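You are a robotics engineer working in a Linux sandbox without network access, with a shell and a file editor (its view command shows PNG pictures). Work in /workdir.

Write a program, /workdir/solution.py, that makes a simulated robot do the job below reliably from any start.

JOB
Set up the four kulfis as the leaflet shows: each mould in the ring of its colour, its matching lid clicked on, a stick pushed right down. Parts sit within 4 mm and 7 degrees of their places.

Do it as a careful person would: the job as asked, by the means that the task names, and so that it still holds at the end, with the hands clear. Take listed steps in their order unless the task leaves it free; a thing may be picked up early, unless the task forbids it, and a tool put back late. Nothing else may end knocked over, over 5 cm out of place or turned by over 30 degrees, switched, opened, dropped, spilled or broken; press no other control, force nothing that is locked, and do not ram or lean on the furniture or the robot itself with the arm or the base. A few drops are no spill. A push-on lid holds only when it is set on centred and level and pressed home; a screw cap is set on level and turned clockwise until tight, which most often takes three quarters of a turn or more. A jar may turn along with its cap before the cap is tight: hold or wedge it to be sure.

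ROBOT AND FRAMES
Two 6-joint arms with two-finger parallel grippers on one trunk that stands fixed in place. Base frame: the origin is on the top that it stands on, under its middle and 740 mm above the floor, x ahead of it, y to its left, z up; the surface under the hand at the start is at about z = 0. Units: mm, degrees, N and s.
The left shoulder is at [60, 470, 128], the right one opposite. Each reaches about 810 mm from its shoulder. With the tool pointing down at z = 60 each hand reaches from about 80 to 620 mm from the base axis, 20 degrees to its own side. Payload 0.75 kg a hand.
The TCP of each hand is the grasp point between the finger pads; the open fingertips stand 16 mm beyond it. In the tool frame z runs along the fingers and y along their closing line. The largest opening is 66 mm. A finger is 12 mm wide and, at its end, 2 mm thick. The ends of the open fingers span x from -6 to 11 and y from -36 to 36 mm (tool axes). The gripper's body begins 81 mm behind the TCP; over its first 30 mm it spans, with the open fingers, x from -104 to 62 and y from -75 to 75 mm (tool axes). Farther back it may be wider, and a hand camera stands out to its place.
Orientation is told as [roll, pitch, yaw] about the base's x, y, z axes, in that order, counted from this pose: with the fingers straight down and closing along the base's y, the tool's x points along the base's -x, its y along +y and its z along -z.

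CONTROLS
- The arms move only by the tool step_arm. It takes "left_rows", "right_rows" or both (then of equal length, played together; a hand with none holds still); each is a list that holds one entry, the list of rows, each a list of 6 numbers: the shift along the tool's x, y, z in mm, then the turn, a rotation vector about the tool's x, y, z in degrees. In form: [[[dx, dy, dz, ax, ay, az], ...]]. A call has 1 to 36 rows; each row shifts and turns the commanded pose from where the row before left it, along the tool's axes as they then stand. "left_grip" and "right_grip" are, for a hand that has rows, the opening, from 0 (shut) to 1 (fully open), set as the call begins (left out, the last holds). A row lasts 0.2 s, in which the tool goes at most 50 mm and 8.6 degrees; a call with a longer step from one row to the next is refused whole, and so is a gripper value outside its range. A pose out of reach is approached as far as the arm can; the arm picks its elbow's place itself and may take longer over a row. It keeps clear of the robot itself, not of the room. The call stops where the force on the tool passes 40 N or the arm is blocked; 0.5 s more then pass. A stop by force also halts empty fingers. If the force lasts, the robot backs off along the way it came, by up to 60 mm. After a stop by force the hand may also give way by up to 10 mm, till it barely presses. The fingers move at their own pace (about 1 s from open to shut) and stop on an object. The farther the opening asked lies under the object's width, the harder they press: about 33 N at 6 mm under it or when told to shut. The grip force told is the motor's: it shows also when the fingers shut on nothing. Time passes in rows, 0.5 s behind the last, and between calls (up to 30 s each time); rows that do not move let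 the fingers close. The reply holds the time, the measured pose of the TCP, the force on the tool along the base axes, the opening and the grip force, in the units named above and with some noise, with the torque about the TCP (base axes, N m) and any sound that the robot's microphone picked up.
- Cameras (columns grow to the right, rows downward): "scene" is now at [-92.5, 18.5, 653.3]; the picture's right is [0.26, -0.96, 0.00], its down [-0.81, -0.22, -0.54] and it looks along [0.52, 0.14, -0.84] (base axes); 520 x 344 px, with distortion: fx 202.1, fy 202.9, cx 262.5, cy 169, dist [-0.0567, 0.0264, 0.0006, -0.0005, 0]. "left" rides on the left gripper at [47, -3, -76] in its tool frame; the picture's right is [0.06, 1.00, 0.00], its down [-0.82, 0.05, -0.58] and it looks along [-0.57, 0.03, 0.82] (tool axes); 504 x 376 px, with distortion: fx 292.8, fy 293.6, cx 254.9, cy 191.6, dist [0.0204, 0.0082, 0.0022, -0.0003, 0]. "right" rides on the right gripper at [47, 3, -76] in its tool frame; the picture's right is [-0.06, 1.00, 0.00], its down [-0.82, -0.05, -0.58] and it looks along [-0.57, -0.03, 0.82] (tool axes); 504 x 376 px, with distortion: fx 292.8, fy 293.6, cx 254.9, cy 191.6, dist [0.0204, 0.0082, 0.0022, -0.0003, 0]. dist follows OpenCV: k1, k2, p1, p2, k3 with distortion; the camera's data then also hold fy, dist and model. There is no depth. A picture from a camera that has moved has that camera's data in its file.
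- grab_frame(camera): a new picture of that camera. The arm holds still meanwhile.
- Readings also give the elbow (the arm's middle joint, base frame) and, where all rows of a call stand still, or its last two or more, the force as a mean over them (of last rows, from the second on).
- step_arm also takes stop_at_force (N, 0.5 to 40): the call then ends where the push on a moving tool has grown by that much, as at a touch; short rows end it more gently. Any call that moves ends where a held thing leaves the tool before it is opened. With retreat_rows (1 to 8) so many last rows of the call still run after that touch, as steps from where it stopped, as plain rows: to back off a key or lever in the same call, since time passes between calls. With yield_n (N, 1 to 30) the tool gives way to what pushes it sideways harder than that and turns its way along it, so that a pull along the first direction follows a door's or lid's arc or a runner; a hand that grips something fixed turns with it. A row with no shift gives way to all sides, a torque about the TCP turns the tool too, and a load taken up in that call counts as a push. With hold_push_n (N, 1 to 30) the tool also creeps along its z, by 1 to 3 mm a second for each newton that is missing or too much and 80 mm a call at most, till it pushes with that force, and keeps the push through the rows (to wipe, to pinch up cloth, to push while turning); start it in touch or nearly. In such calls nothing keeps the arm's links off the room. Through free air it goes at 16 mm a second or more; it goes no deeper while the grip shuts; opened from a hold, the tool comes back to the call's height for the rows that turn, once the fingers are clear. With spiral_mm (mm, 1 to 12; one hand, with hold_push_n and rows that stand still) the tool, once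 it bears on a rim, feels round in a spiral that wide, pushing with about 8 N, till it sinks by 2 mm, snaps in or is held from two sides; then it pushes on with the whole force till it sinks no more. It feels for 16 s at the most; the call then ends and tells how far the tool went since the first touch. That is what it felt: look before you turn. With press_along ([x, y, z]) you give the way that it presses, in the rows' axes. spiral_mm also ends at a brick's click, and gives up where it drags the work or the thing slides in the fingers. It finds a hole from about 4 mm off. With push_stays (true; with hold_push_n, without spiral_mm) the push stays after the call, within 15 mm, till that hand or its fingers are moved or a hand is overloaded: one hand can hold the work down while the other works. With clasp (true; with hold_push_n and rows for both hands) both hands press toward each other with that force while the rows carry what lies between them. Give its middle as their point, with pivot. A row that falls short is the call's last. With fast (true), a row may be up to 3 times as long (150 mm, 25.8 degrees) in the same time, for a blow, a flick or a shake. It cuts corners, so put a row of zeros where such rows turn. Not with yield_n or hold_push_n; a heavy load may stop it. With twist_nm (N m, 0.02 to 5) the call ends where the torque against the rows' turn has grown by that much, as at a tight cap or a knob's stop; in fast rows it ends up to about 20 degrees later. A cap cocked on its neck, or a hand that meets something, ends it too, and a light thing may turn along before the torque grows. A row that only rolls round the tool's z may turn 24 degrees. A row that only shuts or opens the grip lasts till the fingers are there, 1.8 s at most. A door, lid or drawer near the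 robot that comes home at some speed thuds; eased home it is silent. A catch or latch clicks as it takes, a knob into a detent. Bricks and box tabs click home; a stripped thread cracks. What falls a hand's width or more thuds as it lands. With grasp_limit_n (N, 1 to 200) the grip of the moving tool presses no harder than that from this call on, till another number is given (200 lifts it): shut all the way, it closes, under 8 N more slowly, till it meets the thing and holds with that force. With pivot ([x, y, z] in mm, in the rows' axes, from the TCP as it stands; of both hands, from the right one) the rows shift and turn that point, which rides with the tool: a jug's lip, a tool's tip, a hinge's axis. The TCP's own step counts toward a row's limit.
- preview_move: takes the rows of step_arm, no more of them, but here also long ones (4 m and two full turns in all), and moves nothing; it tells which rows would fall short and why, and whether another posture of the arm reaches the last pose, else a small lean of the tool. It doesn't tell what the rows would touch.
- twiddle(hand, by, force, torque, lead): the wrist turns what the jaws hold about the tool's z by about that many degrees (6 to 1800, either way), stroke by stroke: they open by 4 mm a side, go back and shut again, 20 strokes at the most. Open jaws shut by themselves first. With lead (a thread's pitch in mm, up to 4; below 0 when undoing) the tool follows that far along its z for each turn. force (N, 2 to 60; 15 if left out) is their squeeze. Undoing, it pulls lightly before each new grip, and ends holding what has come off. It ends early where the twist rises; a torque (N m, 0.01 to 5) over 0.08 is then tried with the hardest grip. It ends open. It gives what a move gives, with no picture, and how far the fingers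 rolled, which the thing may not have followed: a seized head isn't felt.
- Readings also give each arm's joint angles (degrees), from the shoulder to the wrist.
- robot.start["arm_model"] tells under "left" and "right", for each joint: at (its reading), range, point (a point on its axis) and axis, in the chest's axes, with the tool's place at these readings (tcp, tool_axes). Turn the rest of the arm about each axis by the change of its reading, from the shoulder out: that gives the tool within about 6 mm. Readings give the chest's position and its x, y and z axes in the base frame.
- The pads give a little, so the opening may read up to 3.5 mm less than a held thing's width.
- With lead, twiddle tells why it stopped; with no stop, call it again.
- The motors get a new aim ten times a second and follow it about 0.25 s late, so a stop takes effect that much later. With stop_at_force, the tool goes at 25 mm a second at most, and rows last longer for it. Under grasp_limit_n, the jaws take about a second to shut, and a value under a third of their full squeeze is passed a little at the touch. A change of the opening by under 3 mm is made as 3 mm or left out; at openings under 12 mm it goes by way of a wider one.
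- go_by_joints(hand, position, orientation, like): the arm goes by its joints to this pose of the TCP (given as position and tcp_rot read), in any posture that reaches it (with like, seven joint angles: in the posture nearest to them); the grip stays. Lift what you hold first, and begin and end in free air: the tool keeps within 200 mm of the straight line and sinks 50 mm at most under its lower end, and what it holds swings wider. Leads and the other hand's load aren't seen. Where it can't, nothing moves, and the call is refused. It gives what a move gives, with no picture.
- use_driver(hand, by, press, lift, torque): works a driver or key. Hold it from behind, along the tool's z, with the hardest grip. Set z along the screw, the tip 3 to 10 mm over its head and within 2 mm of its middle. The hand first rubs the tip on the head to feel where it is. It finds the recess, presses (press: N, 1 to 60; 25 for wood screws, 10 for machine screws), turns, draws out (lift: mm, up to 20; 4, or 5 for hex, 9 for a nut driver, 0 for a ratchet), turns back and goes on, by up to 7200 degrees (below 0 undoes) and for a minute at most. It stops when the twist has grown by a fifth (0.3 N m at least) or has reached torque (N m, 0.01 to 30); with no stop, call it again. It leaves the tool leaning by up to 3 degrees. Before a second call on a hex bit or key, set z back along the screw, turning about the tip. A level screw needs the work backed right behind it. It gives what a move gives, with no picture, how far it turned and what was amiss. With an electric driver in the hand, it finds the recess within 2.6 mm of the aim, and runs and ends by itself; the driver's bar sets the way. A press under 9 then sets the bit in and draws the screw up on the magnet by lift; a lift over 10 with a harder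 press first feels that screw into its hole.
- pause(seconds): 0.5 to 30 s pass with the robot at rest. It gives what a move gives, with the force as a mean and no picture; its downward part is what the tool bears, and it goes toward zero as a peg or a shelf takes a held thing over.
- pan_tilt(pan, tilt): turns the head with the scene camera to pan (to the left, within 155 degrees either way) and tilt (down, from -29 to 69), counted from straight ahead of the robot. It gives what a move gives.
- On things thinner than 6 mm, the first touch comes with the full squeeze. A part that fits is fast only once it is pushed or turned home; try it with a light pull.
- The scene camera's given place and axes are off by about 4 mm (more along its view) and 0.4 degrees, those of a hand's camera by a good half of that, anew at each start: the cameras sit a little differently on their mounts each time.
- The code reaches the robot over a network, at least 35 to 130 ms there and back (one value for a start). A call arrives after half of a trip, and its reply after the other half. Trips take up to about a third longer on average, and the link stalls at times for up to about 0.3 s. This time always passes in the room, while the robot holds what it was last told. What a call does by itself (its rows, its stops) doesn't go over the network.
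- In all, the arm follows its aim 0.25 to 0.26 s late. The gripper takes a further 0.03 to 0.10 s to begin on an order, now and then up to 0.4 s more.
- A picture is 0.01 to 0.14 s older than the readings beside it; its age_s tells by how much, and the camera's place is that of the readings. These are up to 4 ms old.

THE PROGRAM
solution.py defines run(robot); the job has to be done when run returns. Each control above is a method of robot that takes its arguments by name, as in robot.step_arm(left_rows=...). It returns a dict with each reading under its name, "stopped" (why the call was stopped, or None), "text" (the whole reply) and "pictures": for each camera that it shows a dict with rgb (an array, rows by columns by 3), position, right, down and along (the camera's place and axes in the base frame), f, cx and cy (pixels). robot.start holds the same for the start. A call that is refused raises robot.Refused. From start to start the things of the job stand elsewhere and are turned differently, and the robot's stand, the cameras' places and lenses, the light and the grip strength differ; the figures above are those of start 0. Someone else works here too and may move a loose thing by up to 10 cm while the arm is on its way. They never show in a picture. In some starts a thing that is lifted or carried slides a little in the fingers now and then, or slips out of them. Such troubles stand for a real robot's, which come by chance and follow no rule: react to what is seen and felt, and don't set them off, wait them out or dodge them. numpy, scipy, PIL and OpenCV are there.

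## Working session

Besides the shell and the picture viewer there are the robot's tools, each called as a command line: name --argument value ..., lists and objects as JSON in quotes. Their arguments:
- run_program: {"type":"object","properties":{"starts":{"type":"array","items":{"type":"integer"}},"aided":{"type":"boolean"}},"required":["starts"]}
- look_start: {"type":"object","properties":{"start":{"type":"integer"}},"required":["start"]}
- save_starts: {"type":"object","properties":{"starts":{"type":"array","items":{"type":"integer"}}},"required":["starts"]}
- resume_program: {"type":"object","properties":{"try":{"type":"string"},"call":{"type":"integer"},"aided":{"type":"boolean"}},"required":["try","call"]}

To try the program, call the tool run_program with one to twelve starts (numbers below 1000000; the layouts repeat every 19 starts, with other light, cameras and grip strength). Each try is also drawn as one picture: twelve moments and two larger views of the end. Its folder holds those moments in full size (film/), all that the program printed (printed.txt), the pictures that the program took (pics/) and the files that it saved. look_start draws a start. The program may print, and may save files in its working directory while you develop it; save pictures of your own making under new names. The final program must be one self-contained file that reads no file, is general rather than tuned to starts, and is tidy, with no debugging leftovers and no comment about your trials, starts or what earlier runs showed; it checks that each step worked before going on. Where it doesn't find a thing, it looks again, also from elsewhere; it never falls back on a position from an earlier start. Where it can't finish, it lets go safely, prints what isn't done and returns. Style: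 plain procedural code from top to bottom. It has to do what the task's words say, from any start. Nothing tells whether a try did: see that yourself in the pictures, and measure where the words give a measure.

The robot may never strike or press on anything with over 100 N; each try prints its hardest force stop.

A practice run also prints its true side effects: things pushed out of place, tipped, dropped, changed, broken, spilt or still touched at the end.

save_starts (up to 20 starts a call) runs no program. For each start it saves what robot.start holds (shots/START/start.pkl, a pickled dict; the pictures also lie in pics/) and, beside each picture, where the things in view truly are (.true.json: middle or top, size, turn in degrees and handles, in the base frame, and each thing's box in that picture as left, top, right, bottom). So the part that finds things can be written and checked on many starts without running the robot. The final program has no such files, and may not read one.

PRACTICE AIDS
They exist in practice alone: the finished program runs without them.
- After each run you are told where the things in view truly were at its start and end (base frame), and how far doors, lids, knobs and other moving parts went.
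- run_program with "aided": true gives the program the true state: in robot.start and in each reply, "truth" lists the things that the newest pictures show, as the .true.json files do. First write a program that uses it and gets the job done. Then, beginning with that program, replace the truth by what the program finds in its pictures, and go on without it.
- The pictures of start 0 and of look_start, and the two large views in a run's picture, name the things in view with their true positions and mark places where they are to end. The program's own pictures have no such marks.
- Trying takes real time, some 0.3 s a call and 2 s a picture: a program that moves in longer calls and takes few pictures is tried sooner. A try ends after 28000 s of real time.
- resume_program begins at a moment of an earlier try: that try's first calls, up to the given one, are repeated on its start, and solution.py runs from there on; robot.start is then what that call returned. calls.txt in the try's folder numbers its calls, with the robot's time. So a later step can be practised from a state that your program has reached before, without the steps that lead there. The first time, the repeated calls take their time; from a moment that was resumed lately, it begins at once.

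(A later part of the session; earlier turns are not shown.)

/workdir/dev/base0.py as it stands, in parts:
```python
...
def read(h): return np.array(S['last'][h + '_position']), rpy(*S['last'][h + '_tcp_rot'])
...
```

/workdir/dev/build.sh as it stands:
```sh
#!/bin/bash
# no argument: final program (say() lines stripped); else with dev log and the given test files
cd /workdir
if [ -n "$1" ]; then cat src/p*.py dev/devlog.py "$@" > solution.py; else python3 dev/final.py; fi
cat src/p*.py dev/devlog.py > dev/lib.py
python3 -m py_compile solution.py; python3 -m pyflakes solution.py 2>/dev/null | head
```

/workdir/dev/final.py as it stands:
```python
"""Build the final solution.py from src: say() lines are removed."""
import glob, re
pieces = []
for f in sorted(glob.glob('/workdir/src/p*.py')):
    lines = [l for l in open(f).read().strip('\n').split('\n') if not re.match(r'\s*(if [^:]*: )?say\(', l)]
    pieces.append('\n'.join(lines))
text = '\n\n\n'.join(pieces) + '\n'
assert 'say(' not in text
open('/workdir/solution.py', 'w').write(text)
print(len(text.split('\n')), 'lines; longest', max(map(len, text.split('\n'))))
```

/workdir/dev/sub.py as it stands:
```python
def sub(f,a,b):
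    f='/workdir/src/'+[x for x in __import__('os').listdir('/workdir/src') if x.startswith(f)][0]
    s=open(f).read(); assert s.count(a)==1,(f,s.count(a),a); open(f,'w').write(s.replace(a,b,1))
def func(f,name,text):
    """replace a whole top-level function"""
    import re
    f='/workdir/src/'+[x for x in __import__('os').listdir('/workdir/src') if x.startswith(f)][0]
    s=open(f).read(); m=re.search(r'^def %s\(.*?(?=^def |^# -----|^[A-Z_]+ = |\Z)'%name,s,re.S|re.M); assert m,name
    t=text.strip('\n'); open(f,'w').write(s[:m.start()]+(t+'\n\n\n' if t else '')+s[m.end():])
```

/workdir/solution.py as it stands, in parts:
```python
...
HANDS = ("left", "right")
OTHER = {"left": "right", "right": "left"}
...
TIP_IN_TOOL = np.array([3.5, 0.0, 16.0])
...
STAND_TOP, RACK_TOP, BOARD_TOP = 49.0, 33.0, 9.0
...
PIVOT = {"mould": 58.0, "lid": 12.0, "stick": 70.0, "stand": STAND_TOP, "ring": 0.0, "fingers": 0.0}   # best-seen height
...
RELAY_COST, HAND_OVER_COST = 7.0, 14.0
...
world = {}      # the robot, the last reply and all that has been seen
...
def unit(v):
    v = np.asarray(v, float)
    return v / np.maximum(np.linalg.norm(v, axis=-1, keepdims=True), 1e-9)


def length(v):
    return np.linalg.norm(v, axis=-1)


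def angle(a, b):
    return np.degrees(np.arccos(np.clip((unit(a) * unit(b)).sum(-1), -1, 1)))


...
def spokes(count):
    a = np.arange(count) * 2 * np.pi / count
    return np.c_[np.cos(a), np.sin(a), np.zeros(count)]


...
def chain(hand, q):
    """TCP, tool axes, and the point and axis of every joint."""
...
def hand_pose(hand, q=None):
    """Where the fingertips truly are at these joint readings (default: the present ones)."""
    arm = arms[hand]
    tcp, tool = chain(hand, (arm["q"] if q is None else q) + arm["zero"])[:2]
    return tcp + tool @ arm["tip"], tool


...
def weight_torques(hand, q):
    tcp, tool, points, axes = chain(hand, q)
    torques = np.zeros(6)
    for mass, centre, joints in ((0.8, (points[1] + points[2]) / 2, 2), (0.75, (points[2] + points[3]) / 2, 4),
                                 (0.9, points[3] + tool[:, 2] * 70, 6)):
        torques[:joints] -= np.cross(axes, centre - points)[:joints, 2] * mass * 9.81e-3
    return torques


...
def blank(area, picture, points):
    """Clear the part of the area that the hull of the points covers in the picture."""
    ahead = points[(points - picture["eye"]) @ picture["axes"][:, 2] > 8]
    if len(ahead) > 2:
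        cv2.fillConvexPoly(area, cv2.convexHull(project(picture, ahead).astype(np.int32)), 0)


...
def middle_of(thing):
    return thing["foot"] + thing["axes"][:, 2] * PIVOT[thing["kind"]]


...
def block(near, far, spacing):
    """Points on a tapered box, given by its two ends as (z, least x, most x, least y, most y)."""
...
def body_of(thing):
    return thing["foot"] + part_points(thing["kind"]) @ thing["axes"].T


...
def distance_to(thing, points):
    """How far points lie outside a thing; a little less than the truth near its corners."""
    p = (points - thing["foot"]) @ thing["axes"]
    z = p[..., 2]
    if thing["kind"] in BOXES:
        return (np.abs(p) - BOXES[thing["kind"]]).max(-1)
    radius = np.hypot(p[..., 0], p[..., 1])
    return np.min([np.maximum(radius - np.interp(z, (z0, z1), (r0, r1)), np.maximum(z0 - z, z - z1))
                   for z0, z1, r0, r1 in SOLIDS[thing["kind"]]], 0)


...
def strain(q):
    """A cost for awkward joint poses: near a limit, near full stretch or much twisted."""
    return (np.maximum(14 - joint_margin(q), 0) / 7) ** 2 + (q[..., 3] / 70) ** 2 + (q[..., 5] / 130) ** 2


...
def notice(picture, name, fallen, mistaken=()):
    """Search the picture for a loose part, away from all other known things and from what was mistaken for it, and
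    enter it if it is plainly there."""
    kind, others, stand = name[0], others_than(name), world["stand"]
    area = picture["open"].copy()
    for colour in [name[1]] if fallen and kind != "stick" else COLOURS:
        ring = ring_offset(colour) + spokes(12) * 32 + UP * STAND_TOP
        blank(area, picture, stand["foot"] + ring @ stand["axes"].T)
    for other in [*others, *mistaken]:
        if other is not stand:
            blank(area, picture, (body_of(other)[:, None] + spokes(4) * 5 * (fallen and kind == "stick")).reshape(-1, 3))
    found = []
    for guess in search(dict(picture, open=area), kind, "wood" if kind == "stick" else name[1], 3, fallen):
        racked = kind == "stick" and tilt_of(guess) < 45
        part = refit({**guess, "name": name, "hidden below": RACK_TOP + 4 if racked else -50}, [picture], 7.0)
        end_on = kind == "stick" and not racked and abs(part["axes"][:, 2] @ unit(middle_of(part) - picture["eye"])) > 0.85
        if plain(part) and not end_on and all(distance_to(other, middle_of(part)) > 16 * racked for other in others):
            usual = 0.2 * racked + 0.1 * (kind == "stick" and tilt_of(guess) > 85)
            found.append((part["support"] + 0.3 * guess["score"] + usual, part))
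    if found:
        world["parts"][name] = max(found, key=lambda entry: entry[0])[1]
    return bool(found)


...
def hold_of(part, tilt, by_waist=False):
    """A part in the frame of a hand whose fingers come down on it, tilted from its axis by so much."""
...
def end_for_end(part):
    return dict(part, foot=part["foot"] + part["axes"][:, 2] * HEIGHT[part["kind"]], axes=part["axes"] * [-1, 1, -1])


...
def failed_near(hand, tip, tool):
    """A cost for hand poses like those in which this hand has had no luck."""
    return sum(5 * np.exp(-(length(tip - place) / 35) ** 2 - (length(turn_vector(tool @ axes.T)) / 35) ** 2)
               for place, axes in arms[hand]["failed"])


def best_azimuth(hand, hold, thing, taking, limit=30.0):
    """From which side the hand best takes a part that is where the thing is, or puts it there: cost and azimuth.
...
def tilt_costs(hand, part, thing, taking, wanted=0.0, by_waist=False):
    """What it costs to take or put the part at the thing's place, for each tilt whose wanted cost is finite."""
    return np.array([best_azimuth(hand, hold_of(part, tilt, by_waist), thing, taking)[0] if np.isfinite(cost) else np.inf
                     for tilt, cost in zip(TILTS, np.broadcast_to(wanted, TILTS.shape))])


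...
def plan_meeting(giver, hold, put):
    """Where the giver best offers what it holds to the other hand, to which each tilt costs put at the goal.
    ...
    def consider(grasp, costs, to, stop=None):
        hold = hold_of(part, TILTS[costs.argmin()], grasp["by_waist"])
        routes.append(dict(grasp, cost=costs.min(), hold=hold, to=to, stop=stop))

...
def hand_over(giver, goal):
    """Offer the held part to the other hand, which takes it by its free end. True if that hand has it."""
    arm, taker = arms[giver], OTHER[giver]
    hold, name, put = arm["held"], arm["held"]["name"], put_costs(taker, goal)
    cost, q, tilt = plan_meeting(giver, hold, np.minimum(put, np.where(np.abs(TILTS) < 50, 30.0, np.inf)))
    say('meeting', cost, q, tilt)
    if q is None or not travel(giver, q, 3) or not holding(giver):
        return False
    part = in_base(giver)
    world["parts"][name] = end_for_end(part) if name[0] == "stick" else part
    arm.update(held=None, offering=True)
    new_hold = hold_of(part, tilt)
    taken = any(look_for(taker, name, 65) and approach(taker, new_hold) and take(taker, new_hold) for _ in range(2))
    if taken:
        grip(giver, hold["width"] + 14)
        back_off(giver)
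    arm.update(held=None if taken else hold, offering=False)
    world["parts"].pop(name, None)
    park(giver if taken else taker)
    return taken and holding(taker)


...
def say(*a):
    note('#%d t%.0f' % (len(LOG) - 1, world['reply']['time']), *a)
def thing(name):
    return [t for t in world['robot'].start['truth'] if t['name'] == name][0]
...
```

```bash
cd /workdir && dev/build.sh && awk 'length>120{print FILENAME":"NR": "length": "$0}' solution.py; python3 - <<'E'
import ast,re
src=open('/workdir/solution.py').read(); tree=ast.parse(src)
names=[n.id for n in ast.walk(tree) if isinstance(n,ast.Name) and isinstance(n.ctx,ast.Load)]
for n in tree.body:
    if isinstance(n,ast.FunctionDef) and n.name not in names: print('unused func',n.name)
    if isinstance(n,ast.Assign):
        for t in ast.walk(n.targets[0]):
            if isinstance(t,ast.Name) and t.id not in names: print('unused const',t.id)
    if isinstance(n,ast.FunctionDef):
        loads={x.id for x in ast.walk(n) if isinstance(x,ast.Name) and isinstance(x.ctx,ast.Load)}
        for x in ast.walk(n):
            if isinstance(x,ast.Name) and isinstance(x.ctx,ast.Store) and x.id not in loads and x.id!='_': print('unused local',n.name,x.id)
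            if isinstance(x,ast.arg) and x.arg not in loads: print('unused arg',n.name,x.arg)
import builtins
defined=set(dir(builtins))|{x.id for x in ast.walk(tree) if isinstance(x,ast.Name) and isinstance(x.ctx,ast.Store)}|{x.name for x in ast.walk(tree) if isinstance(x,ast.FunctionDef)}|{x.arg for x in ast.walk(tree) if isinstance(x,ast.arg)}|{'cv2','np','least_squares','cKDTree','Rotation'}
print('undefined',set(names)-defined)
for k in set(re.findall(r'(?:world|arm|arms\[\w+\])\["([\w ]+)"\]',src)): 
    if len(re.findall(r'["\b]%s["=]'%k,src))<2 and src.count(k)<3: print('key once',k)
print(re.findall(r'truth|open\(|print\(|sleep|start \d|trial|debug',src))
E
```

```text
1899 lines; longest 143
solution.py:45: 121: PIVOT = {"mould": 58.0, "lid": 12.0, "stick": 70.0, "stand": STAND_TOP, "ring": 0.0, "fingers": 0.0}   # best-seen height
solution.py:47: 123:     "mould": [(0.0, 65.0, 15.5, 23.0), (65.0, 80.0, 23.0, 23.0)], "lid": [(0.0, 12.0, 27.0, 27.0), (12.0, 21.0, 8.0, 8.0)],
solution.py:73: 124: DESCENT = {"mould": (43, 34, 20, 8), "lid": (87, 83, 80.5), "stick": (100, 96, 91, 70, 45, 26, 19)}    # heights of the foot
solution.py:74: 125: COCKED = 12.0                                                         # how far a part leans that is caught askew in its seat
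solution.py:579: 124:     facing = ((picture["eye"] - points) * normals).sum(-1) >= 0.2 * length(picture["eye"] - feet)[:, None] * length(normals)
solution.py:678: 122:             feet = cells[height][distance_to(world["stand"], cells[height] * [1, 1, 0]) < near] - axes[:, 2] * PIVOT[kind]
solution.py:703: 121: FINGER = [block((0, -6, 6, 0, 2), (-60, -16, 17, 0, 26), 8.0), block((-60, -18, 20, 1, 28), (-97, -24, 28, 2, 42), 14.0)]
solution.py:879: 122:     solution = least_squares(misfit, world["calibration"] * (np.arange(27) > 2), loss="soft_l1", x_scale="jac", ftol=1e-4)
solution.py:900: 125:     picture = dict(pictures[-1], rgb=rgb, open=np.ones(rgb.shape[:2], np.float32), eye=arm["mount"][0], axes=arm["mount"][1])
solution.py:1021: 121:             blank(area, picture, (body_of(other)[:, None] + spokes(4) * 5 * (fallen and kind == "stick")).reshape(-1, 3))
solution.py:1026: 123:         end_on = kind == "stick" and not racked and abs(part["axes"][:, 2] @ unit(middle_of(part) - picture["eye"])) > 0.85
solution.py:1109: 123:     ends = [eye + (end["foot"] - eye) * (heights - eye[2]) / (end["foot"] - eye)[2] for end in (stick, end_for_end(stick))]
solution.py:1263: 123:     own = [name for name, part in parts.items() if name == thing["name"] or length((part["foot"] - thing["foot"])[:2]) < 8]
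solution.py:1294: 143:         costs = strain(q).max(1) + stretched + screening * (not taking) + failed_near(hand, tip, tool) + (lean / 0.1) ** 2 + 15 * np.abs(slope)
solution.py:1309: 121:     return np.array([best_azimuth(hand, hold_of(part, tilt, by_waist), thing, taking)[0] if np.isfinite(cost) else np.inf
solution.py:1397: 127:             consider(grasp, grasp["costs"] + awkward + min(put[OTHER[grasp["hand"]]].min(), 20) + HAND_OVER_COST, "other hand")
solution.py:1399: 121:         grasps += [dict(hand=hand, part=part, by_waist=True, costs=tilt_costs(hand, part, part, True, by_waist=True) + 3)
solution.py:1421: 126:     for share, way in [(0.6, way) for way in ways] + [(0.0, ways[i]) for i in (-1, 0, 1)] + [(1.0, way) for way in ways[5:8]]:
solution.py:1426: 123:         tried = sum(np.exp(-(length(tip - old) / 25) ** 2 - (angle(way, went) / 50) ** 2) for old, went in world["nudges"])
solution.py:1683: 123:         if not went or "snap" in world["heard"] or arm["force"][2] > most or hand_pose(hand)[0][2] < tip[2] - travel_limit:
solution.py:1735: 121:     """With the arms out of the way, find the leaflet and the stand by the head camera, or else the stand by a hand's."""
solution.py:1783: 124:     return min(usable, key=lambda name: (name not in world["seated"], name not in world["lost"], world["goes"].get(name, 0),
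solution.py:1809: 122:     """Take a loose part and bring it into its seat, or to a stop on the way. Returns the hand, and whether it clicked."""
unused local weight_torques tcp
unused local hand_over cost
unused func run
undefined set()
['truth', 'print(']
```

```bash
cd /workdir && grep -n "truth" solution.py; ./py - <<'E'
from sub import *
sub('p1','''PIVOT = {"mould": 58.0, "lid": 12.0, "stick": 70.0, "stand": STAND_TOP, "ring": 0.0, "fingers": 0.0}   # best-seen height''',
'''PIVOT = {"mould": 58.0, "lid": 12.0, "stick": 70.0, "stand": STAND_TOP, "ring": 0.0, "fingers": 0.0}  # best-seen height''')
sub('p1','''(65.0, 80.0, 23.0, 23.0)], "lid": [(0.0, 12.0, 27.0, 27.0), (12.0, 21.0, 8.0, 8.0)],
    "stick": [(0.0, 115.0, 3.0, 3.0)],
    "pole": [(0.0, 700.0, 35.0, 35.0)], "base":''','''(65.0, 80.0, 23.0, 23.0)],
    "lid": [(0.0, 12.0, 27.0, 27.0), (12.0, 21.0, 8.0, 8.0)],
    "stick": [(0.0, 115.0, 3.0, 3.0)],
    "pole": [(0.0, 700.0, 35.0, 35.0)],
    "base":''')
sub('p1','''DESCENT = {"mould": (43, 34, 20, 8), "lid": (87, 83, 80.5), "stick": (100, 96, 91, 70, 45, 26, 19)}    # heights of the foot
COCKED = 12.0                                                         # how far a part leans that is caught askew in its seat''',
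'''DESCENT = {     # the heights of the foot on its way down into the seat
    "mould": (43, 34, 20, 8), "lid": (87, 83, 80.5), "stick": (100, 96, 91, 70, 45, 26, 19),
}
COCKED = 12.0                                                         # the lean of a part caught askew in its seat''')
sub('p1','''    tcp, tool, points, axes = chain(hand, q)
    torques''','''    _, tool, points, axes = chain(hand, q)
    torques''')
sub('p3','''    facing = ((picture["eye"] - points) * normals).sum(-1) >= 0.2 * length(picture["eye"] - feet)[:, None] * length(normals)
''','''    away = length(picture["eye"] - feet)[:, None]
    facing = ((picture["eye"] - points) * normals).sum(-1) >= 0.2 * away * length(normals)
''')
sub('p3','''            feet = cells[height][distance_to(world["stand"], cells[height] * [1, 1, 0]) < near] - axes[:, 2] * PIVOT[kind]
''','''            middles = cells[height][distance_to(world["stand"], cells[height] * [1, 1, 0]) < near]
            feet = middles - axes[:, 2] * PIVOT[kind]
''')
sub('p4','''FINGER = [block((0, -6, 6, 0, 2), (-60, -16, 17, 0, 26), 8.0), block(''','''FINGER = [block((0, -6, 6, 0, 2), (-60, -16, 17, 0, 26), 8.0),
          block(''')
sub('p4','a little less than the truth near its corners','a little too little near its corners')
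sub('p5','''    solution = least_squares(misfit, world["calibration"] * (np.arange(27) > 2), loss="soft_l1", x_scale="jac", ftol=1e-4)
''','''    guess = world["calibration"] * (np.arange(27) > 2)
    solution = least_squares(misfit, guess, loss="soft_l1", x_scale="jac", ftol=1e-4)
''')
sub('p5','''    picture = dict(pictures[-1], rgb=rgb, open=np.ones(rgb.shape[:2], np.float32), eye=arm["mount"][0], axes=arm["mount"][1])
    guess = dict(kind="fingers", foot=TIP_IN_TOOL + arm["mount"][0] - arm["given mount"][0], axes=np.eye(3))
''','''    eye, axes = arm["mount"]
    picture = dict(pictures[-1], rgb=rgb, open=np.ones(rgb.shape[:2], np.float32), eye=eye, axes=axes)
    guess = dict(kind="fingers", foot=TIP_IN_TOOL + eye - arm["given mount"][0], axes=np.eye(3))
''')
sub('p6','''    for other in [*others, *mistaken]:
        if other is not stand:
            blank(area, picture, (body_of(other)[:, None] + spokes(4) * 5 * (fallen and kind == "stick")).reshape(-1, 3))
''','''    margin = spokes(4) * 5 * (fallen and kind == "stick")
    for other in [*others, *mistaken]:
        if other is not stand:
            blank(area, picture, (body_of(other)[:, None] + margin).reshape(-1, 3))
''')
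sub('p6','''        end_on = kind == "stick" and not racked and abs(part["axes"][:, 2] @ unit(middle_of(part) - picture["eye"])) > 0.85
''','''        sight = unit(middle_of(part) - picture["eye"])
        end_on = kind == "stick" and not racked and abs(part["axes"][:, 2] @ sight) > 0.85
''')
sub('p6','''    ends = [eye + (end["foot"] - eye) * (heights - eye[2]) / (end["foot"] - eye)[2] for end in (stick, end_for_end(stick))]
''','''    rays = [end["foot"] - eye for end in (stick, end_for_end(stick))]
    ends = [eye + ray * (heights - eye[2]) / ray[2] for ray in rays]
''')
sub('p7','''    own = [name for name, part in parts.items() if name == thing["name"] or length((part["foot"] - thing["foot"])[:2]) < 8]
''','''    own = [name for name, part in parts.items()
           if name == thing["name"] or length((part["foot"] - thing["foot"])[:2]) < 8]
''')
sub('p7','''        costs = strain(q).max(1) + stretched + screening * (not taking) + failed_near(hand, tip, tool) + (lean / 0.1) ** 2 + 15 * np.abs(slope)
''','''        costs = (strain(q).max(1) + stretched + screening * (not taking) + failed_near(hand, tip, tool)
                 + (lean / 0.1) ** 2 + 15 * np.abs(slope))
''')
sub('p7','''    return np.array([best_azimuth(hand, hold_of(part, tilt, by_waist), thing, taking)[0] if np.isfinite(cost) else np.inf
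''','''    return np.array([best_azimuth(hand, hold_of(part, tilt, by_waist), thing, taking)[0] if cost < np.inf else np.inf
''')
sub('p7','''            consider(grasp, grasp["costs"] + awkward + min(put[OTHER[grasp["hand"]]].min(), 20) + HAND_OVER_COST, "other hand")
''','''            onward = min(put[OTHER[grasp["hand"]]].min(), 20)
            consider(grasp, grasp["costs"] + awkward + onward + HAND_OVER_COST, "other hand")
''')
sub('p7','''        grasps += [dict(hand=hand, part=part, by_waist=True, costs=tilt_costs(hand, part, part, True, by_waist=True) + 3)
                   for hand in HANDS]
''','''        grasps += [dict(hand=hand, part=part, by_waist=True,
                        costs=tilt_costs(hand, part, part, True, by_waist=True) + 3) for hand in HANDS]
''')
sub('p7','''    for share, way in [(0.6, way) for way in ways] + [(0.0, ways[i]) for i in (-1, 0, 1)] + [(1.0, way) for way in ways[5:8]]:
''','''    hooks = [(0.0, ways[i]) for i in (-1, 0, 1)] + [(1.0, way) for way in ways[5:8]]
    for share, way in [(0.6, way) for way in ways] + hooks:
''')
sub('p7','''        tried = sum(np.exp(-(length(tip - old) / 25) ** 2 - (angle(way, went) / 50) ** 2) for old, went in world["nudges"])
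''','''        tried = sum(np.exp(-(length(tip - old) / 25) ** 2 - (angle(way, went) / 50) ** 2)
                    for old, went in world["nudges"])
''')
sub('p8','''        if not went or "snap" in world["heard"] or arm["force"][2] > most or hand_pose(hand)[0][2] < tip[2] - travel_limit:
''','''        sunk = tip[2] - hand_pose(hand)[0][2]
        if not went or "snap" in world["heard"] or arm["force"][2] > most or sunk > travel_limit:
''')
sub('p8','''    cost, q, tilt = plan_meeting(''','''    _, q, tilt = plan_meeting(''')
sub('p8',"say('meeting', cost, q, tilt)","say('meeting', q, tilt)")
sub('p9','''"""With the arms out of the way, find the leaflet and the stand by the head camera, or else the stand by a hand's."""''','''"""Find the leaflet and the stand by the head camera, or failing that the stand by a hand's."""''')
sub('p9','''    return min(usable, key=lambda name: (name not in world["seated"], name not in world["lost"], world["goes"].get(name, 0),
                                         length(parts[name]["foot"] - ring) if name in parts else np.inf))
''','''    return min(usable, key=lambda name: (name not in world["seated"], name not in world["lost"],
                                         world["goes"].get(name, 0),
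                                         length(parts[name]["foot"] - ring) if name in parts else np.inf))
''')
sub('p9','''"""Take a loose part and bring it into its seat, or to a stop on the way. Returns the hand, and whether it clicked."""''','''"""Take a loose part into its seat, or to a stop on the way. Returns the hand, and whether it clicked."""''')
E
dev/build.sh && awk 'length>120{print FILENAME":"NR": "length": "$0}' solution.py; grep -n "cost < np.inf else np.inf" -B3 -A2 solution.py; cp -r src dev/old/src_033; md5sum solution.py
```

```text
752:    """How far points lie outside a thing; a little less than the truth near its corners."""
1918 lines; longest 120
1320-
1321-def tilt_costs(hand, part, thing, taking, wanted=0.0, by_waist=False):
1322-    """What it costs to take or put the part at the thing's place, for each tilt whose wanted cost is finite."""
1323:    return np.array([best_azimuth(hand, hold_of(part, tilt, by_waist), thing, taking)[0] if cost < np.inf else np.inf
1324-                     for tilt, cost in zip(TILTS, np.broadcast_to(wanted, TILTS.shape))])
1325-
8371ca6716cc873b7b6a434ff660f799  solution.py
```

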